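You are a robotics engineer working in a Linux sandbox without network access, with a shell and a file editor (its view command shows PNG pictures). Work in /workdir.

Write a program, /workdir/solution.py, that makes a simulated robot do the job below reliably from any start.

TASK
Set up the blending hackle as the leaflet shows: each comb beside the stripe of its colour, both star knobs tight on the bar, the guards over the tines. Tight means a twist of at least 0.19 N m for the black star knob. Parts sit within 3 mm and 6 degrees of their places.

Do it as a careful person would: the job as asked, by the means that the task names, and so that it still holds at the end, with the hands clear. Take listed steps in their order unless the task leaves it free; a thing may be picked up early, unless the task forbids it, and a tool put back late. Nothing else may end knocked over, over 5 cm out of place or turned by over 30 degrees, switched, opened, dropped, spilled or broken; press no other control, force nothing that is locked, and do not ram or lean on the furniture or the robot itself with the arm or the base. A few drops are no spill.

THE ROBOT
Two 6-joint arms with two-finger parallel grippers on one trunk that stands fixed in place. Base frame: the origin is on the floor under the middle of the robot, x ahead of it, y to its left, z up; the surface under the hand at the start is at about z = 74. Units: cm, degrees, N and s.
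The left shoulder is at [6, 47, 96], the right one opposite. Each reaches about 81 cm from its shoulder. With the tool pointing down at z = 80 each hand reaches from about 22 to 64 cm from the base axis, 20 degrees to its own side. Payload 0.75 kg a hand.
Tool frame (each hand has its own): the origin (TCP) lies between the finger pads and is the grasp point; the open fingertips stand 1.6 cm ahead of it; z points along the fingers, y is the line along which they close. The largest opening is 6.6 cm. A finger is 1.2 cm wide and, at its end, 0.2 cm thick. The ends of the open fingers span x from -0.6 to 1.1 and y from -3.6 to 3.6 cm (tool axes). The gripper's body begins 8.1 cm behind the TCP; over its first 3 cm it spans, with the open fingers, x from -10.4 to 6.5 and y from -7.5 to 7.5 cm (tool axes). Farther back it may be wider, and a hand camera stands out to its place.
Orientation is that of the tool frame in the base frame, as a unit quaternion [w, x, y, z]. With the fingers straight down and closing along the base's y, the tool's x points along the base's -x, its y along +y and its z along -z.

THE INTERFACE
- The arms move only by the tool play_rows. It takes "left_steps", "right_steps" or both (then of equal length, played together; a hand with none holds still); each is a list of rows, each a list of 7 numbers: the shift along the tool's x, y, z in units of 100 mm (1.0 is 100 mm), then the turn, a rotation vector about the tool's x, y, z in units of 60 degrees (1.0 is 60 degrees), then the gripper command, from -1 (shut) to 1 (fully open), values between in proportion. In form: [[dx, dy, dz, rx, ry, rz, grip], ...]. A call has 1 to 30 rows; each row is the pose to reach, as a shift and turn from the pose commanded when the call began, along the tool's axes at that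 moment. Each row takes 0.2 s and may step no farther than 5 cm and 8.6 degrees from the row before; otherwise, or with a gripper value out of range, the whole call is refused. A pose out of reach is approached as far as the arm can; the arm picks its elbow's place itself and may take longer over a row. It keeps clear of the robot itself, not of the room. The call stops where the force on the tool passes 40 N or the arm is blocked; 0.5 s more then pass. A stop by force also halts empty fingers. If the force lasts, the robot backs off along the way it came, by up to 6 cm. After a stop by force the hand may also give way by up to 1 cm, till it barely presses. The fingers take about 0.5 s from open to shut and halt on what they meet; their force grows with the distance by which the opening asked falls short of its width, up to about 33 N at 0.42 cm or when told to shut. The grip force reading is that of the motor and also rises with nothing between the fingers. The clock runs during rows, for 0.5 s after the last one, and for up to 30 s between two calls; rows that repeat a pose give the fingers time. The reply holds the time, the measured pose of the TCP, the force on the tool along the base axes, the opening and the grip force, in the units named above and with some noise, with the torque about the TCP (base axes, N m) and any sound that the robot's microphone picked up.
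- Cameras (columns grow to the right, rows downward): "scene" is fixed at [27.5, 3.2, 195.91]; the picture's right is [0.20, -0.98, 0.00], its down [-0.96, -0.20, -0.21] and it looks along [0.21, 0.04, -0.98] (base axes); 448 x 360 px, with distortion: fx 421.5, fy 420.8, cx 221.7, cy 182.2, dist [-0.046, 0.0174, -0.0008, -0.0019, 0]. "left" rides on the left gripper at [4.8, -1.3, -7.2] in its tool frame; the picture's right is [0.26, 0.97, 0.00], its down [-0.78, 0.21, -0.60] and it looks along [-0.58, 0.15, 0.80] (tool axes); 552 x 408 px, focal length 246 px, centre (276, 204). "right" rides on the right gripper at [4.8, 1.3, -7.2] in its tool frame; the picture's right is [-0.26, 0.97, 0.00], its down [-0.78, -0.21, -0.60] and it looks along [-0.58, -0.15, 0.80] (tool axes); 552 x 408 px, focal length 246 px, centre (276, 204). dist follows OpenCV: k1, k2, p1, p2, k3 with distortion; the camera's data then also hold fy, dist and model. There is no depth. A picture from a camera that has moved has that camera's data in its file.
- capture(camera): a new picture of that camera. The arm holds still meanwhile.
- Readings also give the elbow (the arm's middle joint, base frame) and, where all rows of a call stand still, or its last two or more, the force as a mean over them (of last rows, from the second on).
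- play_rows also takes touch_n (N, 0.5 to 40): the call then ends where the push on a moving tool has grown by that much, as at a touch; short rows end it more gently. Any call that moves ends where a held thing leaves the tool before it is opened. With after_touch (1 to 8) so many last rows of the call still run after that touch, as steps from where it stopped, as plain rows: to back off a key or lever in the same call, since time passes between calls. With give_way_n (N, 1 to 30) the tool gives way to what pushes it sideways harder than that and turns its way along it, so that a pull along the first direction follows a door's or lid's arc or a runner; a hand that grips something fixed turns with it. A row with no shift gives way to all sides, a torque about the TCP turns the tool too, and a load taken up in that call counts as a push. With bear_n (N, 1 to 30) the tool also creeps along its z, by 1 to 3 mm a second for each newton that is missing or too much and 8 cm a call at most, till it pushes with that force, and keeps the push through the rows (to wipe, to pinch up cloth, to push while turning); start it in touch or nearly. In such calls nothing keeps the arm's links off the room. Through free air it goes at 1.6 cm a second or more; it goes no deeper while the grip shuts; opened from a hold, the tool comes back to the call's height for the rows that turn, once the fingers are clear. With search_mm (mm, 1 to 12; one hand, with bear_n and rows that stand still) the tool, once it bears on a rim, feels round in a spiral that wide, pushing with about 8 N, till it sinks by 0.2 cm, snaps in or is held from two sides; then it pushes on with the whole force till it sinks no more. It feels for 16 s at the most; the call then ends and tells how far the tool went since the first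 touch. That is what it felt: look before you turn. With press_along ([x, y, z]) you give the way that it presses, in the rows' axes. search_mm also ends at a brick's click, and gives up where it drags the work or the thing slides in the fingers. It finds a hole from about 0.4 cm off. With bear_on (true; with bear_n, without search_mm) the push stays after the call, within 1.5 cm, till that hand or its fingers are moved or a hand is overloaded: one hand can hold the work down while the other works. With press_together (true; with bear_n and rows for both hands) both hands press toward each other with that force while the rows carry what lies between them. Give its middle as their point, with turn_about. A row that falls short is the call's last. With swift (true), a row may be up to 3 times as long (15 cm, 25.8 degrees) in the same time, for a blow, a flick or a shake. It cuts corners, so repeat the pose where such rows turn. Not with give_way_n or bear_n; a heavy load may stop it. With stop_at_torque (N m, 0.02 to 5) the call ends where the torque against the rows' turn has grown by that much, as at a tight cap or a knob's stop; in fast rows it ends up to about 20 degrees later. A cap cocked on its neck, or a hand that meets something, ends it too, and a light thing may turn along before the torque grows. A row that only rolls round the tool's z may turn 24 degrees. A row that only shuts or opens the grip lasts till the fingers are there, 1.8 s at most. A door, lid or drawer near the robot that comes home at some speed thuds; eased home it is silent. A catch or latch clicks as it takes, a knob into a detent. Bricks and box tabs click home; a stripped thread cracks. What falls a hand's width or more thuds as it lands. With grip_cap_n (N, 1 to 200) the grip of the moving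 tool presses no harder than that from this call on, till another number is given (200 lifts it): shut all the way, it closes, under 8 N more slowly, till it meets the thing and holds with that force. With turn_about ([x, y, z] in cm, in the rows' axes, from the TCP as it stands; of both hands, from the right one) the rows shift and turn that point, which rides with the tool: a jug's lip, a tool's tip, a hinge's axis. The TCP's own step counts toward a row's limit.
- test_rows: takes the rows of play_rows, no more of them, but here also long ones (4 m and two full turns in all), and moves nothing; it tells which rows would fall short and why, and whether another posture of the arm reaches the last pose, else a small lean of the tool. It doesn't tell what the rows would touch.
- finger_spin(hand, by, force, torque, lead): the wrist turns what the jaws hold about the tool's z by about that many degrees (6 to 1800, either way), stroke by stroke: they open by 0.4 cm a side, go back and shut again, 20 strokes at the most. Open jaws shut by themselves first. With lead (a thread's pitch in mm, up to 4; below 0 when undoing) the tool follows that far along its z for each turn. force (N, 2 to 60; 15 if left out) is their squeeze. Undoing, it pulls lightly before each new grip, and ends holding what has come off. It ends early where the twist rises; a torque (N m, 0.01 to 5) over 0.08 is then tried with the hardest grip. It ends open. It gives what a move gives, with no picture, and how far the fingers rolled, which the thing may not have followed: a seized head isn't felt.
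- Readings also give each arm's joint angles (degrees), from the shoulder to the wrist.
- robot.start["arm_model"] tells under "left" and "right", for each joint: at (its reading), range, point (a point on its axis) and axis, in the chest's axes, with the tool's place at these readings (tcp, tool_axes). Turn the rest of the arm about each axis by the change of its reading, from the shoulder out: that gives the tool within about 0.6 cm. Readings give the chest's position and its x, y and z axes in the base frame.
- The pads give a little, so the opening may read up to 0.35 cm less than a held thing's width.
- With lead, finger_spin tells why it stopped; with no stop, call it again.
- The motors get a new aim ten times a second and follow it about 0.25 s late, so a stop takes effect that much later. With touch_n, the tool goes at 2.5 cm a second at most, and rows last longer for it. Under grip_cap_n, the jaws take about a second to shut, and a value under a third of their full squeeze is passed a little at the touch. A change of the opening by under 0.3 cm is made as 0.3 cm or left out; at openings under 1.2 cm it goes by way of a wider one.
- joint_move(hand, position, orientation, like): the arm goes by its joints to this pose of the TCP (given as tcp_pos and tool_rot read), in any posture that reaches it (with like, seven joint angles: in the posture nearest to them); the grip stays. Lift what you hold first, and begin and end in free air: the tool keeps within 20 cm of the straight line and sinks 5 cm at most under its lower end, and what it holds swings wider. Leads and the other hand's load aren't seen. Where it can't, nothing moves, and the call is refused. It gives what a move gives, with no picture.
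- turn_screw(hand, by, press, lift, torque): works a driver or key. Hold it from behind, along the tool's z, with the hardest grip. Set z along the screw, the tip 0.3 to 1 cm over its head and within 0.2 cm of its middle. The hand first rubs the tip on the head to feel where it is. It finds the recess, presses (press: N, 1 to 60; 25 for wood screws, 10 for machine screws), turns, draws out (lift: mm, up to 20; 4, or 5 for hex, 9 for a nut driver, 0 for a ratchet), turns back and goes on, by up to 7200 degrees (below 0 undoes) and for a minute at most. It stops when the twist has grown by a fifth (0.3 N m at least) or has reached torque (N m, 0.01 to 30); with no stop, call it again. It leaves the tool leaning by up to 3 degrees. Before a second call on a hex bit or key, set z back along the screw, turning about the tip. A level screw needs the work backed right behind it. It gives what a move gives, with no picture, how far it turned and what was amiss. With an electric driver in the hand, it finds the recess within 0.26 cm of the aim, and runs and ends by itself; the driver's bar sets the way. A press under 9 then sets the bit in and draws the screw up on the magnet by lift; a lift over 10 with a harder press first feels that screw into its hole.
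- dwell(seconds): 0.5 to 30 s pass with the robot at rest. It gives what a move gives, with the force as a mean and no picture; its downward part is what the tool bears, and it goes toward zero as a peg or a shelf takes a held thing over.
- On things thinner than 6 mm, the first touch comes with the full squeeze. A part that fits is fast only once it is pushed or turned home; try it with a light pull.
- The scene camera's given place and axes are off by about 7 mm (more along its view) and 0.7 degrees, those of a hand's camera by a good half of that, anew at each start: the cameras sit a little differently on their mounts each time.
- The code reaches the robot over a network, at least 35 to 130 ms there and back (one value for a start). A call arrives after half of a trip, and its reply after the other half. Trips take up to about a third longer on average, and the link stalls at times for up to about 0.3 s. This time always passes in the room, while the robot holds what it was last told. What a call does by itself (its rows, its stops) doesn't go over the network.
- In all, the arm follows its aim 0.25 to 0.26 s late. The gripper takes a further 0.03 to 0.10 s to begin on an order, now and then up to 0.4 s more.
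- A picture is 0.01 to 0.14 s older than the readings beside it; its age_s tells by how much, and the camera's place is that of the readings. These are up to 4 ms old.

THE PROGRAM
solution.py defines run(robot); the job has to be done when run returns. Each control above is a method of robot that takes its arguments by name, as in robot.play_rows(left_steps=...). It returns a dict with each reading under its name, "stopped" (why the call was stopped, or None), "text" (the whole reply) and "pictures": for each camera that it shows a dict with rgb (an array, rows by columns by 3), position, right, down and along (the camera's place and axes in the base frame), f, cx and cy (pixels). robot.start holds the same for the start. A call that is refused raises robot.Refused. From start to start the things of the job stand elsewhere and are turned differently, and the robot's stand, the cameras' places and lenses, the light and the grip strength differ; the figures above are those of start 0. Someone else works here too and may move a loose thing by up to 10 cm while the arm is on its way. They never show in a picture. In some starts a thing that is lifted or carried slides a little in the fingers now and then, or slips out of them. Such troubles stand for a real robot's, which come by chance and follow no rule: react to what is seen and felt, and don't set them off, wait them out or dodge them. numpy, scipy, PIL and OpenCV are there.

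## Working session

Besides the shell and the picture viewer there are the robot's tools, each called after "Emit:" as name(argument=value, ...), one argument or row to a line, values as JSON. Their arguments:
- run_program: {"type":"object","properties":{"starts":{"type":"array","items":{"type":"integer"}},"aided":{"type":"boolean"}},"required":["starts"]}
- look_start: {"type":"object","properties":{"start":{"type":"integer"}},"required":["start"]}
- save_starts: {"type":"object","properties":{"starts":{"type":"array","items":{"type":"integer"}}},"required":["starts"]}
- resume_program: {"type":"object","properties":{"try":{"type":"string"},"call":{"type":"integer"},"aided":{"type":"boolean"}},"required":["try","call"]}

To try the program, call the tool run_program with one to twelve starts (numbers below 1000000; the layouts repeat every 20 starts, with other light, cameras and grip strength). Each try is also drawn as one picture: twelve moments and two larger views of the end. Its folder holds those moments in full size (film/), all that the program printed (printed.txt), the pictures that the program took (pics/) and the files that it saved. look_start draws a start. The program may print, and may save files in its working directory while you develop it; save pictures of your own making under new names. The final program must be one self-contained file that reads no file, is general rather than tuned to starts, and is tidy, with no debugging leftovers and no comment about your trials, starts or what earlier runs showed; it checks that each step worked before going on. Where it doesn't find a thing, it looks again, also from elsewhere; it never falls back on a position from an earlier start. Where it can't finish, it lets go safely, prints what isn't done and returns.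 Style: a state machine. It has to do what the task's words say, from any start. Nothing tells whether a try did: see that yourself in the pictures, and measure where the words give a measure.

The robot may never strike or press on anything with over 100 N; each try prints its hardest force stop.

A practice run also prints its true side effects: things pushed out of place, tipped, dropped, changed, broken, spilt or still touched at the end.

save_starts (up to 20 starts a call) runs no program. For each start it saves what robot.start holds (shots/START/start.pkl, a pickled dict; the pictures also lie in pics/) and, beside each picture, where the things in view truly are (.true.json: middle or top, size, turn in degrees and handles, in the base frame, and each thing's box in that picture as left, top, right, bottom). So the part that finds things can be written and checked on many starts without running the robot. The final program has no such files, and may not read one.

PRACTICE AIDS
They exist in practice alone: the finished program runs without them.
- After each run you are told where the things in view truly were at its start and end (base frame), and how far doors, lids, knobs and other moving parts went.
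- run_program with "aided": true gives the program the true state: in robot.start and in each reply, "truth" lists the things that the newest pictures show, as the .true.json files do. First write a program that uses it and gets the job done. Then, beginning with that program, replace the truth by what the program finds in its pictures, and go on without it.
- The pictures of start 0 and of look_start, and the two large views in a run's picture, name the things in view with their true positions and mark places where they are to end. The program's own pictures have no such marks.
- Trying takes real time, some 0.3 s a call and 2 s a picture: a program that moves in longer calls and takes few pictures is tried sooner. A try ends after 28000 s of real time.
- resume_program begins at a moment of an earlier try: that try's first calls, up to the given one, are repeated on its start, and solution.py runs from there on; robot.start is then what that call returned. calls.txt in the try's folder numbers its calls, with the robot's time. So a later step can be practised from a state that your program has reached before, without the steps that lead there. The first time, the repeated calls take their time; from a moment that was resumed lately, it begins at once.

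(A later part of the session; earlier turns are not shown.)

```bash
cd /workdir && cat src/30_arm.py
```

```text
# ------------------------------------------------------------------ the arms

SHOULDER = np.array([6.0, 47.0, 96.0])
UPPER_ARM, ELBOW_SET, FOREARM, HAND = 30.0, 5.955, 30.0, 19.97
JOINT_LOW = np.array([-170, -45, 33, -115, 14, -168])
JOINT_HIGH = np.array([170, 66, 150, 115, 122, 168])
STIFFNESS = np.array([1.2, 4.0, 5.0, 0.8, 2.5, 0.15])  # N m a degree
OPEN = 6.6
LEANS = (-38.0, 50.0)  # within these the hand keeps off the table; above zero the camera is on the low side
TABLE = 74.0
DOWN = np.diag([-1.0, 1.0, -1.0, 1.0])
TIPS = shift(0.47, 0.0, 1.6)
CAMERAS = {
    "left": frame([[0.2563, -0.7758, -0.5765], [0.9666, 0.2055, 0.1531], [0, -0.5965, 0.8026]], [4.858, -1.2, -7.138]),
    "right": frame([[-0.2562, -0.7756, -0.5769], [0.9666, -0.2054, -0.1531], [0, -0.5969, 0.8024]],
                   [4.865, 1.263, -7.223]),
}
# How far the terms of an arm's error model may stray: base, flange, joint zeros, waves of the big joints, links.
ERROR_SIGMA = np.r_[[0.3] * 6, [0.15] * 3, [0.3] * 3, 1, 1, 1, 2.5, 1.5, 2.5, [0.45] * 6, 0.3, 0.3]


def hand_pose(point, heading, lean=0.0, towards=None):
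    """The tool with its fingertips at the point, its camera facing the heading and its fingers leaning.

    They point away from the wrist towards the heading, unless another bearing is given."""
    towards = heading if towards is None else towards
    return shift(*point) @ turn(z=towards) @ turn(y=-lean) @ turn(z=heading - towards) @ DOWN @ inverse(TIPS)


def forward(shoulder, angles, stretch=(0.0, 0.0)):
    waist, lift, elbow, roll, pitch, spin = angles
    return (shift(*shoulder) @ turn(z=waist) @ turn(y=lift) @ shift(ELBOW_SET, 0, UPPER_ARM + stretch[0])
            @ turn(y=elbow) @ shift(z=FOREARM + stretch[1]) @ turn(z=roll) @ turn(y=pitch) @ turn(z=spin)
            @ shift(z=HAND))


def backward(shoulder, pose):
    """The joint angles for a tool pose; for one out of reach, those of the straight arm."""
    wrist = pose[:3, 3] - HAND * pose[:3, 2] - shoulder
    upper, span = np.hypot(UPPER_ARM, ELBOW_SET), np.linalg.norm(wrist)
    bend = np.arctan2(ELBOW_SET, UPPER_ARM)
    cosines = (upper ** 2 + span ** 2 - FOREARM ** 2) / (2 * upper * span), \
        (span ** 2 - upper ** 2 - FOREARM ** 2) / (2 * upper * FOREARM)
    inner, outer = np.arccos(np.clip(cosines, -1, 1))
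    waist, lift, elbow = np.degrees([np.arctan2(wrist[1], wrist[0]),
                                     np.arctan2(np.hypot(*wrist[:2]), wrist[2]) - inner - bend, outer + bend])
    rest = (turn(z=waist) @ turn(y=lift + elbow))[:3, :3].T @ pose[:3, :3]
    hand = np.arctan2(rest[1, 2], rest[0, 2]), np.arccos(np.clip(rest[2, 2], -1, 1)), np.arctan2(rest[2, 1], -rest[2, 0])
    return np.r_[waist, lift, elbow, np.degrees(hand)]


def in_range(angles, spare=0.0):
    return bool(((angles > JOINT_LOW - spare) & (angles < JOINT_HIGH + spare)).all())


def finger_rows(width):
    """Samples along the dark outline of the two open fingertips."""
    rows = []
    for side in (1, -1):
        front, rear = np.array([[0.964, side * (width / 2 + 0.031), 1.672], [-0.016, side * (width / 2 - 0.019), 1.555]])
        for a, b, outward in ((front, front + [0.609, side * 1.275, -3], [1, 0, 0.6]), (front, rear, [0, -side, 0.5]),
                              (rear, rear + [-1.053, side * 0.285, -3], [-0.3, -side, 0])):
            rows.append(edge_rows(a, b, outward, -GREY, CAMERAS["left"][:3, 3], spacing=0.01))
    return np.vstack(rows)


def finger_body(side, levels):
    return Convex([[x, side * y, z] for z, xs, ys in levels for x in xs for y in ys])


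FINGERS = {side: [finger_body(side, [(1.72, (-0.08, 1.02), (-0.05, 0.1)), (-4.2, (-2.15, 2.25), (0.45, 2.6))]),
                  finger_body(side, [(-4.05, (-2.1, 2.35), (0.4, 2.5)), (-4.7, (-2.3, 3.0), (0.4, 2.65)),
                                     (-6.2, (-2.8, 2.95), (0.4, 2.75))])] for side in (1, -1)}
PALM, WRIST = box(16.9, 15, -18, -8.1, x=-1.95), prism(5.5, -24, -18, 8)


def finger_screens(pose, width):
    return [(pose @ shift(y=side * width / 2), bodies) for side, bodies in FINGERS.items()]


class Trouble(Exception):
    """A step did not work."""


class Rethink(Trouble):
    """A part was seen to lie otherwise than the step had reckoned with."""


class Arm:
    """One arm. Its poses are those of the real fingers: the motor readings corrected by an error model."""

    def __init__(self, robot, name):
        self.robot, self.name = robot, name
        self.side = 1 if name == "left" else -1
        self.shoulder = SHOULDER * [1, self.side, 1]
        self.errors = np.zeros(len(ERROR_SIGMA))
        self.mount = CAMERAS[name]
        self.gains = np.ones(3)
        self.opening = OPEN
        self.part = self.hold = self.taken = None  # what it holds; how that lies in it now, and did at first
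        self.read(robot.start)
        self.resume()

    def read(self, reply):
        w, x, y, z = reply[self.name + "_tool_rot"]
        joints = np.delete(reply[self.name + "_joint angles"], 2) * [-self.side, 1, 1, -self.side, 1, -self.side]
        axes = Rotation.from_quat([x, y, z, w]).as_matrix() + forward(self.shoulder, joints)[:3, :3]
        self.angles = backward(self.shoulder, frame(axes, reply[self.name + "_tcp_pos"]))
        self.width = reply[self.name + "_grip_width"]
        self.reply = reply

    def pose_at(self, angles, errors=None):
        errors = self.errors if errors is None else errors
        wave = np.radians(2 * (angles[:3] - [-35 * self.side, 35, 70]))
        angles = angles + errors[12:18] + np.r_[errors[18:21] * np.sin(wave) + errors[21:24] * (np.cos(wave) - 1), 0, 0, 0]
        base = moved(shift(*self.shoulder), errors[:6])
        return moved(base @ forward(np.zeros(3), angles, errors[24:26]), errors[6:12])

    @property
    def pose(self):
        return self.pose_at(self.angles)

    @property
    def tips(self):
        return (self.pose @ TIPS)[:3, 3]

    def solve(self, pose):
        """The joint angles that put the real fingers at this pose."""
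        ideal = angles = backward(self.shoulder, pose)
        aim = pose
        for _ in range(3):
            aim = pose @ inverse(self.pose_at(angles)) @ forward(self.shoulder, angles)
            angles = backward(self.shoulder, aim)
        angles[5] = ideal[5] + wrap(angles[5] - ideal[5])
        return angles

    def reaches(self, pose):
        return in_range(self.solve(pose))

    def nearest(self, pose):
        """The pose, tipped about the fingertips towards the shoulder as far as the arm's length needs."""
        tips = (pose @ TIPS)[:3, 3]
        radial = flat(*tips, self.bearing(tips))
        for lean in range(40):
            tipped = radial @ turn(y=-lean) @ inverse(radial) @ pose
            if self.solve(tipped)[2] > JOINT_LOW[2] + 1:
                break
        return tipped

    def swung(self, point, offset):
        """The pose, turned about the wrist so that a point of the tool shifts by a small offset."""
        wrist = apply(self.pose, [0, 0, -HAND])
        lever = apply(self.pose, point) - wrist
        return shift(*wrist) @ turn(*np.degrees(np.cross(lever, offset) / (lever @ lever))) @ shift(*-wrist) @ self.pose

    def bearing(self, point):
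        return np.degrees(np.arctan2(point[1] - self.shoulder[1], point[0] - self.shoulder[0]))

    def distance(self, point):
        return np.linalg.norm(point[:2] - self.shoulder[:2])

    def slack(self, angles):
        """How far each joint sags under its order, and how far friction lets it trail."""
        lift, fore = np.radians([angles[1], angles[1] + angles[2]])
        load = 5.4 * np.sin(lift + 0.17) + 2.9 * np.sin(fore)
        return (np.array([0, 0.2 + 0.14 * load, 0.35, 0, 0, 0]),
                np.array([0.06, 0.16 + 0.095 * abs(load), 0.2, 0.06, 0.06, 0.06]))

    def levers(self, angles):
        """For each joint, its torque for a unit force on the fingertips along each of the base axes."""
        tips = [(forward(self.shoulder, angles + step) @ TIPS)[:3, 3] for step in np.r_[np.zeros((1, 6)), 1e-3 * np.eye(6)]]
        return np.degrees(np.array(tips[1:]) - tips[0]) * 10

    def order_for(self, angles, way, push=None):
        sag, trail = self.slack(angles)
        strain = 0 if push is None else self.levers(angles) @ push / STIFFNESS
        return forward(self.shoulder, angles - sag + way * trail + strain)

    def push(self):
        """The force of the fingertips, told by how far the joints stay from their orders."""
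        sag, trail = self.slack(self.angles)
        strain = backward(self.shoulder, self.aim) + sag - self.way * trail - self.angles
        weight = 1 / (0.15 + 0.3 * trail[:5]) / STIFFNESS[:5]
        return np.linalg.lstsq(self.levers(self.angles)[:5] * weight[:, None],
                               (strain * STIFFNESS)[:5] * weight, rcond=None)[0]

    def twist(self):
        """The torque about the fingers' direction, in N m."""
        return abs(self.pose[:3, 2] @ self.reply[self.name + "_torque"])

    def resume(self):
        """Takes up from the readings after the robot has moved or stopped by itself."""
        self.way, self.drawn = np.zeros(6), False
        self.aim = self.order_for(self.angles, self.way)

    def orders(self, path, push):
        """The orders that lead the joints along a path, each joint with the lead that its friction needs."""
        orders, before, turned = [], self.angles, self.angles[1]
        for angles in path:
            moving = np.abs(angles - before) > 0.04
            if moving[1] and (angles[1] - before[1]) * self.way[1] <= 0:
                turned = before[1]
            self.way = np.where(moving, np.sign(angles - before), self.way)
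            before = np.where(moving, angles, before)
            orders.append(self.order_for(angles, self.way, push))
        self.drawn = abs(before[1] - turned) >= min(2.5, np.ptp(np.r_[self.angles[1], path[:, 1]]) / 2)
        return orders

    def settle(self):
        """Tells from the readings after a free move where the motors' aim really is.

        A shoulder that turned back at the very end may have stuck anywhere within its friction."""
        ways = [self.way] if self.drawn else [np.r_[self.way[0], way, self.way[2:]] for way in np.linspace(-1, 1, 9)]
        drifts = np.array([difference(self.aim, self.order_for(self.angles, way)) for way in ways])
        sizes = np.linalg.norm(drifts[:, :3], axis=1)
        if sizes.min() > 1.6:
            raise Trouble(f"something is in the {self.name} hand's way")
        self.way = ways[sizes.argmin()]
        self.aim = moved(self.aim, drifts[sizes.argmin()] * (1.0 if sizes.min() > 0.5 else 0.6))

    def route(self, stations, speed=3.5, straight=True):
        """Joint angles for rows through the stations, at a speed in cm a row, slowing down at the end."""
        dense, last = [self.angles], self.pose
        for station in stations:
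            step = difference(last, station)
            count = int(max(np.linalg.norm(step[:3]) / 2, np.linalg.norm(step[3:]) / 6)) + 1
            if straight:
                dense += [self.solve(moved(last, step * k / count)) for k in range(1, count + 1)]
            else:
                dense += list(np.linspace(dense[-1], self.solve(station), count + 1)[1:])
            last = station
        dense = np.array(dense)
        if not in_range(dense[-1], 3.5):
            raise Trouble(f"the {self.name} hand can't reach there")
        poses = [forward(self.shoulder, angles) for angles in dense]
        steps = np.array([difference(a, b) for a, b in zip(poses, poses[1:])])
        lengths = np.maximum(np.linalg.norm(steps[:, :3], axis=1), np.linalg.norm(steps[:, 3:], axis=1) / 2.2)
        marks = np.r_[0, np.cumsum(np.maximum(lengths, 0.25 * np.abs(np.diff(dense, axis=0)).max(1)) + 1e-6)]
        stops, pace = [marks[-1]], min(speed, 0.12)
        while stops[-1] - pace > 0:
            stops.append(stops[-1] - pace)
            pace = min(speed, 2.5 * pace)
        return np.array([[np.interp(stop, marks, joint) for joint in dense.T] for stop in stops[::-1]])

    def go(self, *stations, speed=3.5, straight=True, **options):
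        return drive({self: self.route(stations, speed, straight)}, **options)

    def nudge(self, point):
        """Brings the fingertips right over a point close by. The wrist's order is led on till its joints follow."""
        for _ in range(8):
            offset = (point - self.tips) * [1, 1, 0]
            if np.linalg.norm(offset) < 0.02:
                break
            play([{self: self.aim @ inverse(self.pose) @ self.swung(TIPS[:3, 3], offset)}])

    def feel(self):
        """Lets the robot feel round with the held part, pressing down, till that sinks.

        A search that runs out leaves the motors' aim unknown, so it is ended with a stop by touch."""
        down = -self.pose[2, :3]
        unknown = play([{self: self.aim}] * 2, True, bear_n=8, search_mm=4, press_along=down.tolist())
        self.resume()
        if unknown and self.go(shift(z=-2.5) @ self.pose, speed=0.2, free=False, may_stop=True, touch_n=1):
            raise Trouble(f"the {self.name} hand feels nothing under it")

    def view(self, picture=None):
        picture = picture or self.robot.capture(camera=self.name)["pictures"][self.name]
        view = View(picture, self.pose @ self.mount, self.gains)
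        view.arm, view.angles = self, self.angles
        view.screens = finger_screens(self.pose, self.width)
        return view

    def outlook(self, pose):
        """What the camera would have in sight with the open hand at this pose."""
        view = View(self.robot.start["pictures"][self.name], pose @ self.mount)
        view.screens = finger_screens(pose, OPEN)
        return view

    def balance(self, view):
        """Sets the camera's gains so that the table has its usual colour."""
        pixels = view.project(np.dstack([Plan((33, -45), (62, 45), 0.5).grid, np.full((58, 180), TABLE)]))
        colours = view.sample(cv2.blur(view.rgb, (5, 5)), pixels)[view.inside(pixels)] + 1
        logs = np.log(colours)
        warm, green = logs[:, 0] - logs[:, 2], logs[:, 1] - (logs[:, 0] + logs[:, 2]) / 2
        table = (np.abs(warm - 0.08) < 0.2) & (green > 0.06) & (colours[:, 1] > 60)
        if table.sum() > 200:
            change = np.array([132, 142, 127]) / np.median(colours[table], 0)
            self.gains = self.gains * change
            view.rgb, view.shades = np.minimum(view.rgb * change, 255 * self.gains.min()).astype(np.float32), {}

    def find_fingers(self, picture):
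        """Measures the camera's place on the gripper from the open fingers in its picture."""
        rows = finger_rows(self.width)
        fit = fit_pose([View(picture, CAMERAS[self.name])], lambda eye: rows, np.eye(4), [0.35] * 3 + [0.25] * 3,
                       (24, 24, 16, 10, 6, 4, 3, 2))
        self.mount = inverse(fit.pose) @ CAMERAS[self.name]
        return fit.share > 0.8


def drive(paths, free=True, push=None, may_stop=False, **options):
    """Leads arms along paths of joint angles, all at once. Tells whether they got through.

    A free move is one that touches nothing; push is the force that the fingertips are to exert."""
    count = max(len(path) for path in paths.values())
    orders = {}
    for arm, path in paths.items():
        marks = np.linspace(len(path), 1, count)[::-1] - 1
        orders[arm] = [arm.aim] + arm.orders(np.transpose([np.interp(marks, range(len(path)), joint)
                                                           for joint in np.transpose(path)]), push)
    rows = []
    for index in range(count):
        steps = {arm: difference(*poses[index:index + 2]) for arm, poses in orders.items()}
        parts = int(max(max(np.linalg.norm(step[:3]) / 4.7, np.linalg.norm(step[3:]) / 8.4) for step in steps.values())) + 1
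        rows += [{arm: moved(orders[arm][index], step * k / parts) for arm, step in steps.items()}
                 for k in range(1, parts + 1)]
    done = all(play(rows[first:first + 30], may_stop, **options) for first in range(0, len(rows), 30))
    if done and free:
        for arm in paths:
            arm.settle()
    return done


def grip(arms, opening):
    for arm in arms:
        arm.opening = opening
    play([{arm: arm.aim for arm in arms}] * 2)


def play(rows, may_stop=False, **options):
    """Sends rows, each an order for the same arms, to the motors."""
    for arm in rows[0]:
        grip = float(np.clip(2 * arm.opening / OPEN - 1, -1, 1))
        options[arm.name + "_steps"] = [(difference(arm.aim, row[arm]) / [10, 10, 10, 60, 60, 60]).tolist() + [grip]
                                        for row in rows]
    reply = arm.robot.play_rows(**options)
    for arm, order in rows[-1].items():
        arm.read(reply)
        arm.aim = order
        if reply["stopped"]:
            arm.resume()
    if reply["stopped"] and not may_stop:
        raise Trouble(f"the {arm.name} arm was stopped: {reply['stopped']}")
    return not reply["stopped"]


class Calibration:
    """A Kalman filter over both arms' error models and the places of the things that lie flat on the table."""

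    def __init__(self, arms):
        self.arms = arms
        self.values = np.zeros(2 * len(ERROR_SIGMA))
        self.covariance = np.diag(np.tile(ERROR_SIGMA, 2) ** 2)
        self.marks = {}

    def add(self, name, pose):
        """Starts a landmark anew near this pose."""
        if name not in self.marks:
            self.marks[name] = len(self.values), pose[2, 3]
            self.values, self.covariance = np.pad(self.values, (0, 3)), np.pad(self.covariance, (0, 3))
        own = slice(self.marks[name][0], self.marks[name][0] + 3)
        self.values[own] = pose[0, 3], pose[1, 3], yaw_of(pose)
        self.covariance[own], self.covariance[:, own] = 0, 0
        self.covariance[own, own] = np.diag([10.0, 10.0, 20.0]) ** 2

    def loosen(self, name, cm, degrees):
        """Allows for a landmark having crept."""
        own = self.marks[name][0] + np.arange(3)
        self.covariance[own, own] += np.square([cm, cm, degrees])

    def place(self, name, values=None):
        first, height = self.marks[name]
        x, y, yaw = (self.values if values is None else values)[first:first + 3]
        return flat(x, y, height, yaw)

    def update(self, name, view, fit):
        """Takes in a sighting of a landmark, and puts the view's camera where the new model has it."""
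        arm, size = view.arm, len(ERROR_SIGMA)
        seen = inverse(view.pose) @ fit.pose
        own = size * self.arms.index(arm) + np.arange(size)
        used = np.r_[own, self.marks[name][0] + np.arange(3)]
        noise = 4 * fit.covariance + np.diag([0.1, 0.1, 0.15, 0.8, 0.8, 0.3]) ** 2

        def misfit(values):
            return difference(self.place(name, values), arm.pose_at(view.angles, values[own]) @ arm.mount @ seen)

        for fresh in (False, True):
            values = self.values
            for _ in range(2):
                slopes, now = np.zeros((6, len(values))), misfit(values)
                slopes[:, used] = np.array([misfit(values + 1e-3 * step) - now
                                            for step in np.eye(len(values))[used]]).T * 1e3
                surprise = now + slopes @ (self.values - values)
                weight = np.linalg.inv(slopes @ self.covariance @ slopes.T + noise)
                gain = self.covariance @ slopes.T @ weight
                values = self.values - gain @ surprise
            self.surprise = surprise @ weight @ surprise
            if self.surprise < 30:
                self.values, self.covariance = values, self.covariance - gain @ slopes @ self.covariance
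                break
            if not fresh:
                self.add(name, flat(*fit.pose[:2, 3], self.marks[name][1], yaw_of(fit.pose)))
        for number, each in enumerate(self.arms):
            each.errors = self.values[size * number:size * (number + 1)].copy()
        view.move_to(arm.pose_at(view.angles) @ arm.mount)
        return view.pose @ seen
```

```bash
cd /workdir && cat src/50_room.py && cat dev/hooks.py dev/ex14.py dev/res.py
```

```text
# ------------------------------------------------------------------ what is where

WORK_DEPTH = 35.0  # things are put no farther than this behind the table's edge
STAND = np.linspace((20, -70, 83.5), (20, 70, 83.5), 141)  # the front edge of the robot's own stand, with a margin
GROUND = Plan((10, -80), (90, 70), 0.25)
LOOKOUTS = [((29, 35, 106), 0, 10), ((42, 52, 104), -90, 0), ((42, 35, 104), -90, 0), ((38, 17, 104), -90, 5)]


def lookout(arm, number, survey=0):
    """Where a hand looks from; each further survey does so from somewhere else."""
    point, heading, lean = LOOKOUTS[number]
    swing = np.sin(2.0 * survey)
    point = np.add(point, [4 * swing, 3 * np.sin(3.7 * survey), -3 * abs(swing)])
    return hand_pose(point * [1, arm.side, 1], (heading + 12 * swing) * arm.side, lean)


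class Room:
    """The table and the things on it, as the hand cameras have shown them."""

    def __init__(self, robot):
        self.arms = self.left, self.right = Arm(robot, "left"), Arm(robot, "right")
        self.calibration = Calibration(self.arms)
        self.edge = self.wall = None  # the table's front edge, and its right end
        self.block = self.bare = None
        self.surveys = 0
        self.trays, self.loose, self.fitted = {}, [], []

    @property
    def front(self):
        """Where the table begins to be of use: at its edge, or clear of the robot's stand."""
        return max(self.edge, STAND[0, 0] + 3.5)

    def things(self, but=()):
        """Pose and kind of all that rests on the table, leaving out the given parts and kinds."""
        found = [(pose, TRAY, None) for pose in self.trays.values()] + [(p.pose, p.kind, p) for p in self.loose]
        if self.block is not None:
            found += [(self.block, BLOCK, None)] + [(self.block @ p.pose, p.kind, p) for p in self.fitted]
        return [(pose, kind) for pose, kind, part in found if kind not in but and (part is None or part not in but)]

    def screens(self, but=()):
        held = [(arm.pose @ arm.hold, arm.part.kind) for arm in self.arms if arm.part and arm.part not in but]
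        return [(pose, kind.bodies) for pose, kind in self.things([TRAY, *but]) + held]

    def obstacles(self, but=()):
        return np.vstack([STAND, *(apply(pose, kind.skin) for pose, kind in self.things(but))])

    def open_ground(self, but=(), bare=False):
        """A function that tells how far level points, given as complex numbers, lie from the things.

        With bare, all that was not seen to be the table's bare top counts as a thing too."""
        free = self.bare.copy() if bare else np.ones_like(self.bare)
        for pose, kind in self.things(but):
            GROUND.paint(free, apply(pose, kind.skin), 0)
        gaps = GROUND.cell * np.subtract(*(cv2.distanceTransform(mask, cv2.DIST_L2, 5) for mask in (free, 1 - free)))
        return lambda points: gaps[GROUND.cells(points.real, points.imag)]

    def free_spots(self, kind, wish):
        """Costs and poses in which a part can stand free on the table; the roomiest and nearest to the wish first."""
        steps, half = np.arange(-30.0, 31.0), (kind.size[0] - kind.size[1]) / 2
        offsets, gap, spots = np.add.outer(steps, 1j * steps).ravel(), self.open_ground(bare=True), {}
        centres = complex(*wish[:2, 3]) + offsets
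        for yaw in yaw_of(wish) + np.array([0, 8, -8, 16, -16]):
            spine = np.linspace(-half, half, 2 + int(2 * half)) * np.exp(1j * np.radians(yaw))
            room = gap(centres[:, None] + spine).min(1) - kind.size[1] / 2
            costs = np.abs(offsets) + 0.15 * abs(yaw - yaw_of(wish)) + 6 * np.maximum(2.0 - room, 0)
            for k in np.flatnonzero((room >= 0.4) & (centres.real > STAND[0, 0] + 8)):
                cell = np.round(offsets[k] / 2.5)
                spots[cell] = min(spots.get(cell, (np.inf,)), (costs[k], centres[k].real, centres[k].imag, yaw))
        return [(cost, flat(x, y, TABLE + kind.height, yaw)) for cost, x, y, yaw in sorted(spots.values())]

    def see_block(self, view):
        """Finds the block in the view. Gives its pose as this view has it, or None."""
        screens, fit = self.screens([BLOCK]), None
        if self.block is not None:
            fit = fit_pose([view], block_model, self.block, [1, 1, 0.5, 2, 2, 3], NEAR, screens)
            if fit.share < 0.75:
                fit = fit_pose([view], block_model, self.block, [2, 2, 1, 3, 3, 5], (16, *WIDE), screens)
        searched = fit is None or fit.share < 0.7
        if searched:
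            fit = best_fit([view], block_model, search_block([view]), [3, 3, 1.5, 4, 4, 8], WIDE)
            fit = fit_pose([view], block_model, with_blue_left(view, fit.pose), [1, 1, 1, 3, 3, 3], NEAR, screens)
        if fit.share < 0.7 or fit.count < (40 if searched else 12):
            return None
        if "block" not in self.calibration.marks:
            self.calibration.add("block", flat(*fit.pose[:2, 3], BLOCK_TOP, yaw_of(fit.pose)))
        self.calibration.loosen("block", 0.03, 0.07)
        seen = self.calibration.update("block", view, fit)
        self.block = self.calibration.place("block")
        return fit_pose([view], block_model, seen, [0.5, 0.5, 0.2, 0.2, 0.2, 1], (2, 1.5),
                        self.screens([BLOCK]), self.block).pose

    def see_tray(self, view, side):
        name, sigma, fit = f"tray {side}", [3, 3, 1.5, 3, 3, 5], None
        if side in self.trays:
            fit = fit_pose([view], tray_model, self.trays[side], sigma, WIDE)
        if fit is None or fit.share < 0.6:
            fit = fit_pose([view], tray_model, search_tray([view], side)[1], sigma, WIDE)
        if fit.share > 0.6 and fit.count > 40:
            if side not in self.trays:
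                self.calibration.add(name, flat(*fit.pose[:2, 3], TRAY_TOP, yaw_of(fit.pose)))
            self.calibration.update(name, view, fit)
            self.trays[side] = self.calibration.place(name)

    def look_round(self):
        """Looks over the whole table from both sides, finds the block and the trays anew and gives the views."""
        views = []
        for number in range(len(LOOKOUTS)):
            last = number == len(LOOKOUTS) - 1
            for arms in ([[arm] for arm in self.arms] if last else [self.arms]):
                drive({arm: arm.route([lookout(arm, number, self.surveys)], straight=False) for arm in arms})
                for arm in arms:
                    views.append(arm.view())
                    if number == 0 and self.edge is None:
                        arm.balance(views[-1])
                    if not last:
                        self.see_tray(views[-1], arm.side)
                    if number > 0:
                        self.see_block(views[-1])
                    if last:
                        arm.go(lookout(arm, number - 1), straight=False)
        self.surveys += 1
        if self.block is None:
            raise Trouble("the block is not to be seen")
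        self.trays = {side: self.calibration.place(f"tray {side}") for side in self.trays}
        for view in views:
            view.move_to(view.arm.pose_at(view.angles) @ view.arm.mount)
        self.edge = self.edge or search_border(views, (12, -45), (48, 45), 0)
        self.wall = self.wall or search_border(views, (self.edge + 2, -82), (self.edge + 36, -54), 1)
        return views

    def take_stock(self, views):
        """Finds the bare ground and the loose parts in the views."""
        known, self.loose = self.loose, []
        for view in views:
            view.hide(self.screens())
        self.bare = (GROUND.layer(views, "table", TABLE, unseen=-1) > -0.3).astype(np.uint8)
        GROUND.paint(self.bare, apply(self.block, box(BLOCK_LENGTH + 4, BLOCK_WIDTH + 4, 0, 1).corners), 1)
        self.bare = cv2.morphologyEx(self.bare, cv2.MORPH_CLOSE, disc(1 / GROUND.cell))
        self.bare[GROUND.grid[..., 0] < self.edge + 0.5] = 0
        for kind in (BLUE_COMB, RED_COMB, BAR, GUARD, KNOB):
            parts = self.spot(kind, views, [part.pose for part in known if part.kind is kind])
            self.loose += parts
            for view in views:
                view.hide([(part.pose, kind.bodies) for part in parts])

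    def spot(self, kind, views, hints=()):
        """The loose parts of a kind that these views show. They are also looked for where the hints put them."""
        fits, wanted = [], len(self.empty_seats(kind))
        for guess in [*hints, *kind.search(views, (self.edge + 0.5, -66), (self.edge + 46, 58))] if wanted else ():
            points = apply(guess, kind.model(np.array([0.0, 10.0, 30.0]))[:, :3])
            ranked = sorted(views, key=lambda v: -v.shows(points).mean() / np.linalg.norm(v.eye - guess[:3, 3]))
            fits.append(max((kind.fit(view, guess, NEAR) for view in ranked[:3]), key=Fit.worth))
        parts = []
        for fit in sorted(fits, key=Fit.worth, reverse=True):
            middle = apply(fit.pose, [kind.skin.mean(0)])
            if fit.share > 0.55 and fit.count > 12 and not any(
                    body.distance(apply(inverse(part.pose), middle))[0] < 0.8 for part in parts for body in kind.bodies):
                parts.append(Part(kind, fit.pose if kind.falls and toppled(fit.pose) else level(fit.pose)))
        return parts[:wanted]

    def sitter(self, kind, seat):
        return next((part for part in self.fitted if part.kind is kind and apart(seat, part.pose) < 1), None)

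    def empty_seats(self, kind):
        return [seat for seat in SEATS[kind] if not self.sitter(kind, seat)]

# ---- dev hooks
import pickle as _pickle, time as _time, traceback as _tb, sys as _sys, copyreg as _cr
np.set_printoptions(linewidth=220, suppress=True, precision=2)
_logf = None
_T0 = _time.time()
VIEWS = []; FITS = []
STOP = globals().get('STOP')
def LOG(*a):
    global _logf
    if _logf is None: _logf = open(globals().get('LOGNAME', 'log.txt'), 'w')
    print(*a, file=_logf, flush=True)
class Recorder:
    def __init__(s, robot):
        s._r = robot; s.start = robot.start; s.Refused = robot.Refused; s.n = 0
        s._f = open('replies.pkl', 'wb') if getattr(robot, 'replay', False) is not True else None
        s._dump(('start', {}, dict(robot.start)))
    def _dump(s, x):
        if s._f: _pickle.dump(x, s._f); s._f.flush()
    def __getattr__(s, k):
        def call(**kw):
            try: rep = getattr(s._r, k)(**kw)
            except s.Refused as e:
                s._dump((k, kw, str(e))); LOG('REFUSED', k, e); raise
            s.n += 1; s._dump((k, kw, dict(rep)))
            if k not in ('play_rows', 'capture') or rep.get('stopped'): LOG('#%d' % s.n, 'STOP', k, {a: b for a, b in kw.items() if 'steps' not in a}, rep['text'].split('\n')[0][:300])
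            if 'sound' in rep['text'] or 'heard' in rep['text']: LOG('#%d' % s.n, 'SOUND', [l for l in rep['text'].split('\n') if 'sound' in l or 'heard' in l])
            return rep
        return call
_drive, _view, _grip, _fit = drive, Arm.view, grip, fit_pose
def drive(paths, free=True, **o):
    r = _drive(paths, free, **o)
    for s, path in paths.items():
        want = s.pose_at(path[-1])
        LOG('    #%d t%.0f' % (s.robot.n, s.reply['clock']), s.name[0], 'rows', len(path), 'tip', s.tips, 'miss', s.tips - (want @ TIPS)[:3, 3], 'lean %.0f' % (180 - tilt_of(s.pose)), 'w', s.width, 'F', s.reply[s.name + '_contact_force'], '' if free else 'push %s twist %.2f' % (s.push(), s.twist()))
    return r
def _view2(s, picture=None):
    v = _view(s, picture); v.n = s.robot.n; v.width = s.width
    if getattr(s.robot._r, 'replay', False) is True: VIEWS.append(v)
    if 'JOB' in globals() and globals().get('VIEWFILE', s.robot._f):
        import zlib
        fr = _sys._getframe(1); chain = []; loc = {}
        while fr:
            chain.append(fr.f_code.co_name)
            for k in ('seat', 'rim', 'rest'):
                if k in fr.f_locals: loc.setdefault(k, fr.f_locals[k])
            for k in ('part', 'knob'):
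                if isinstance(fr.f_locals.get(k), Part): loc.setdefault('part', id(fr.f_locals[k]))
            fr = fr.f_back
        with open(globals().get('VIEWFILE', 'views.pkl'), 'ab') as f: _pickle.dump((v.n, s.name, [c for c in chain if c not in ('outer', '<dictcomp>')][:4], loc, zlib.compress(_pickle.dumps(_state(JOB)))), f)
    return v
def fit_pose(views, model, pose, sigma, reaches=(6, 4, 3, 2, 1.5), screens=(), prior=None, contrast=5.0):
    f = _fit(views, model, pose, sigma, reaches, screens, prior, contrast); f.views, f.model, f.screens, f.guess = views, model, screens, pose
    return f
def grip(arms, opening):
    _grip(arms, opening)
    for s in arms: LOG('    #%d grip' % s.robot.n, s.name[0], '%.1f' % opening, '->', s.width, s.reply[s.name + '_grip_force'])
Arm.view = _view2
def _P(p): return '%s yaw %.0f tilt %.0f' % (p[:3, 3], yaw_of(p), tilt_of(p))
def _watch(cls, name, tell):
    """logs a method's local variables when it ends"""
    inner = getattr(cls, name)
    def outer(*a, **k):
        got = {}
        def prof(fr, ev, arg):
            if ev == 'return' and fr.f_code is inner.__code__: got.update(fr.f_locals)
        def tr(fr, ev, arg):
            if fr.f_code is inner.__code__:
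                fr.f_trace_lines = False
                def loc(fr, ev, arg):
                    if ev == 'return': got.update(fr.f_locals)
                    return loc
                _sys.settrace(lambda *x: None); return loc
        old = _sys.gettrace(); _sys.settrace(tr); r = None
        try:
            r = inner(*a, **k); return r
        finally:
            _sys.settrace(old)
            try:
                L = type('L', (), got); f = got.get('fit'); v = got.get('view')
                if f is not None and v is not None and VIEWS: FITS.append((name, v, f))
                LOG('  ' + name, '#%d%s' % (v.n, v.arm.name[0]) if v is not None else '', 'share %.2f n %d' % (f.share, f.count) if f is not None else '', tell(L, r))
            except Exception as e: LOG('  ' + name, 'log failed', repr(e))
    setattr(cls, name, outer)
_watch(Room, 'see_block', lambda L, r: 'NONE' if r is None else '%s surprise %.0f resid %s' % (_P(L.self.block), L.self.calibration.surprise, difference(L.self.block, L.seen)))
_watch(Room, 'see_tray', lambda L, r: _P(L.fit.pose) + ' surprise %.0f' % getattr(L.self.calibration, 'surprise', -1))
_watch(Room, 'spot', lambda L, r: L.kind.name + ' edge %.1f ' % L.self.edge + ''.join('\n      %s %.2f %d' % (_P(f.pose), f.share, f.count) for f in L.fits) + '\n      -> %d' % len(r))
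_watch(Hands, 'sight', lambda L, r: '%s %s off %s' % (L.kind.name, _P(L.fit.pose), difference(L.part.pose, L.fit.pose)))
_watch(Hands, 'see_held', lambda L, r: '%s moved %s' % (L.kind.name, difference(L.arm.taken, L.arm.hold)))
_watch(Hands, 'aim', lambda L, r: 'MISS %s' % (' '.join(str(L.self.miss(*x)) for x in r.items()) + (' split %.2f' % np.ptp(list(L.misses.values()))) * (len(r) > 1) if r else None))
_watch(Hands, 'centre', lambda L, r: 'CENTRE %d %s' % (L._, ' '.join(str(L.self.miss(*x)) for x in L.goals.items())))
_watch(Hands, 'lower', lambda L, r: 'LOWER %s attempt %d %s' % (L.self.holders()[0].part.kind.name, L.attempt, ' '.join(str(L.self.miss(*x)) for x in L.goals.items())))
_watch(Hands, 'seated', lambda L, r: 'CONFIRM %s %s shares %s views %d %s' % (L.kind.name, r is not None, np.array(L.shares), len(L.views), difference(L.fit.guess, L.fit.pose)))
_watch(KnobKind, 'fit_seated', lambda L, r: 'KNOB %.2f %d z %.2f' % (r.share, r.count, r.pose[2, 3] - 80.6))
_watch(GuardKind, 'roll', lambda L, r: 'ROLL %.1f held %.1f %s' % (r, np.degrees(L.held[2, 1]), difference(L.held @ shift(z=-GUARD_ROOF), L.fit.pose)))
_watch(Arm, 'nudge', lambda L, r: 'NUDGE %d tip %s miss %s' % (L._, L.self.tips, L.self.tips - L.point))
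_watch(Job, 'tighten', lambda L, r: 'TIGHT height %.2f' % L.height)
_watch(Arm, 'feel', lambda L, r: 'FEEL %s %s' % (L.self.tips, L.self.reply['text'].split('\n')[-1][:300]))
_watch(Job, 'pull', lambda L, r: 'PULL %s lean %d gone %.1f' % (np.array([L.side, L.end, L.heading, L.length]), L.lean, getattr(L, 'gone', -1)))
_watch(Job, 'askew', lambda L, r: 'ASKEW %d %s' % (len(r), [(p.pose[:2, 3], round(float(np.degrees(p.pose[1, 2])), 1), p.tries) for p in L.self.fitted if p.kind is GUARD]) if any(p.kind is GUARD for p in L.self.fitted) else '')
_watch(Tow, 'plan', lambda L, r: 'fault %.1f %s' % r)
for _n, _t in globals().get('WATCH', {}).items(): _watch(*_n, _t)
_step = Job.step
class _Pick(_pickle.Pickler):
    def persistent_id(s, o):
        if isinstance(o, Recorder): return 'robot'
        if isinstance(o, Kind): return o.name
        if isinstance(o, type) and o.__name__ in ('Job', 'Arm', 'Part', 'Calibration'): return 'class ' + o.__name__
def _state(j):
    """plain data of a job"""
    parts = {id(p): p for p in j.loose + j.fitted + [a.part for a in j.arms if a.part]}
    def enc(o):
        if isinstance(o, Part): return ('part', id(o))
        if isinstance(o, Kind): return ('kind', o.name)
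        if isinstance(o, list): return [enc(x) for x in o]
        return o
    d = lambda o, skip: {k: enc(v) for k, v in vars(o).items() if k not in skip}
    return dict(job=d(j, ('arms', 'left', 'right', 'robot', 'calibration')), arms=[d(a, ('robot', 'reply')) for a in j.arms],
                cal=d(j.calibration, ('arms',)), parts={k: d(p, ()) for k, p in parts.items()})
def _restore(j, st):
    kinds = {k.name: k for k in SEATS}; parts = {k: Part.__new__(Part) for k in st['parts']}
    def dec(o):
        if isinstance(o, tuple) and len(o) == 2 and isinstance(o[0], str) and o[0] == 'part': return parts[o[1]]
        if isinstance(o, tuple) and len(o) == 2 and isinstance(o[0], str) and o[0] == 'kind': return kinds[o[1]]
        if isinstance(o, list): return [dec(x) for x in o]
        return o
    for o, d in [(j, st['job']), (j.calibration, st['cal']), *zip(j.arms, st['arms']), *((parts[k], d) for k, d in st['parts'].items())]:
        vars(o).update({k: dec(v) for k, v in d.items()})
    return parts
def _step2(s, state):
    LOG('=== %s #%d t%.0f real %.0f' % (state.name, s.robot.n, max(a.reply['clock'] for a in s.arms), _time.time() - _T0))
    if s.robot._f and state is not State.CHOOSE:
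        with open('states.pkl', 'ab') as f: _pickle.dump((s.robot.n, state.name, _state(s)), f)
    if STOP and STOP(s, state): return State.END
    return _step(s, state)
Job.step = _step2
_print = print
def print(*a, **k):
    if 'file' not in k: LOG('!!!', *a)
    _print(*a, **k)
def run(robot):
    global JOB
    r = Recorder(robot)
    try:
        JOB = Job(r)
        if 'RESUME' in globals():
            import base64
            n, name, st = _pickle.loads(base64.b64decode(RESUME)); _restore(JOB, st); r.n = n; state = State[name]
            r.start = dict(r.start, pictures={h: robot.capture(camera=h)['pictures'][h] for h in ('left', 'right')})
            while state is not State.END: state = JOB.step(state)
        else: JOB.run()
    except Exception as e:
        if type(e).__name__ == 'EndOfReplay': raise
        LOG(_tb.format_exc()); print('EXC', repr(e))
    LOG('real time %.0f' % (_time.time() - _T0))

# ---- guard experiment
def TRUTH(j, tag):
    rep = j.robot.capture(camera='scene')
    T = rep.get('truth') or []
    if isinstance(T, dict): T = T.get('things', T)
    LOG('TRUTH', tag, '#%d' % j.robot.n, [(t['name'][:6], t['centre'], t['yaw'], t['tilt']) for t in T if 'guard' in t['name'] or 'block' in t['name']])
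_g2 = grip
def grip(arms, opening):
    _g2(arms, opening)
    fr = _sys._getframe(1)
    if fr.f_code.co_name == 'adjust' and opening > 0: TRUTH(JOB, 'open')
def experiment(j):
    j.kind = GUARD
    for k in range(10):
        try:
            LOG('=== TRY', k)
            if j.empty_seats(GUARD) and k in (0, 2): j.guard()
            else:
                G = [p for p in j.fitted if p.kind is GUARD]; p = G[k % len(G)]; p.tries = 0
                old = Job.askew; Job.askew = lambda s, t=0: [p]
                try: j.adjust()
                finally: Job.askew = old
            TRUTH(j, '%d free' % k)
        except Trouble as e:
            LOG('TROUBLE', k, e); j.recover(); j.survey()
def run(robot):
    global JOB
    import base64
    r = Recorder(robot); JOB = Job(r)
    n, name, st = _pickle.loads(base64.b64decode(RESUME)); _restore(JOB, st); r.n = n
    r.start = dict(r.start, pictures={h: robot.capture(camera=h)['pictures'][h] for h in ('left', 'right')})
    try: experiment(JOB)
    except Exception as e: LOG(_tb.format_exc()); print('EXC', repr(e))
"""res.py RUN CALL : prints a RESUME line for the state that began at this call"""
import sys,pickle,base64
f=open(f'/workdir/runs/{sys.argv[1]}/states.pkl','rb')
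while True:
    s=pickle.load(f)
    if s[0]==int(sys.argv[2]): break
print('RESUME = %r'%base64.b64encode(pickle.dumps(s)).decode())
```

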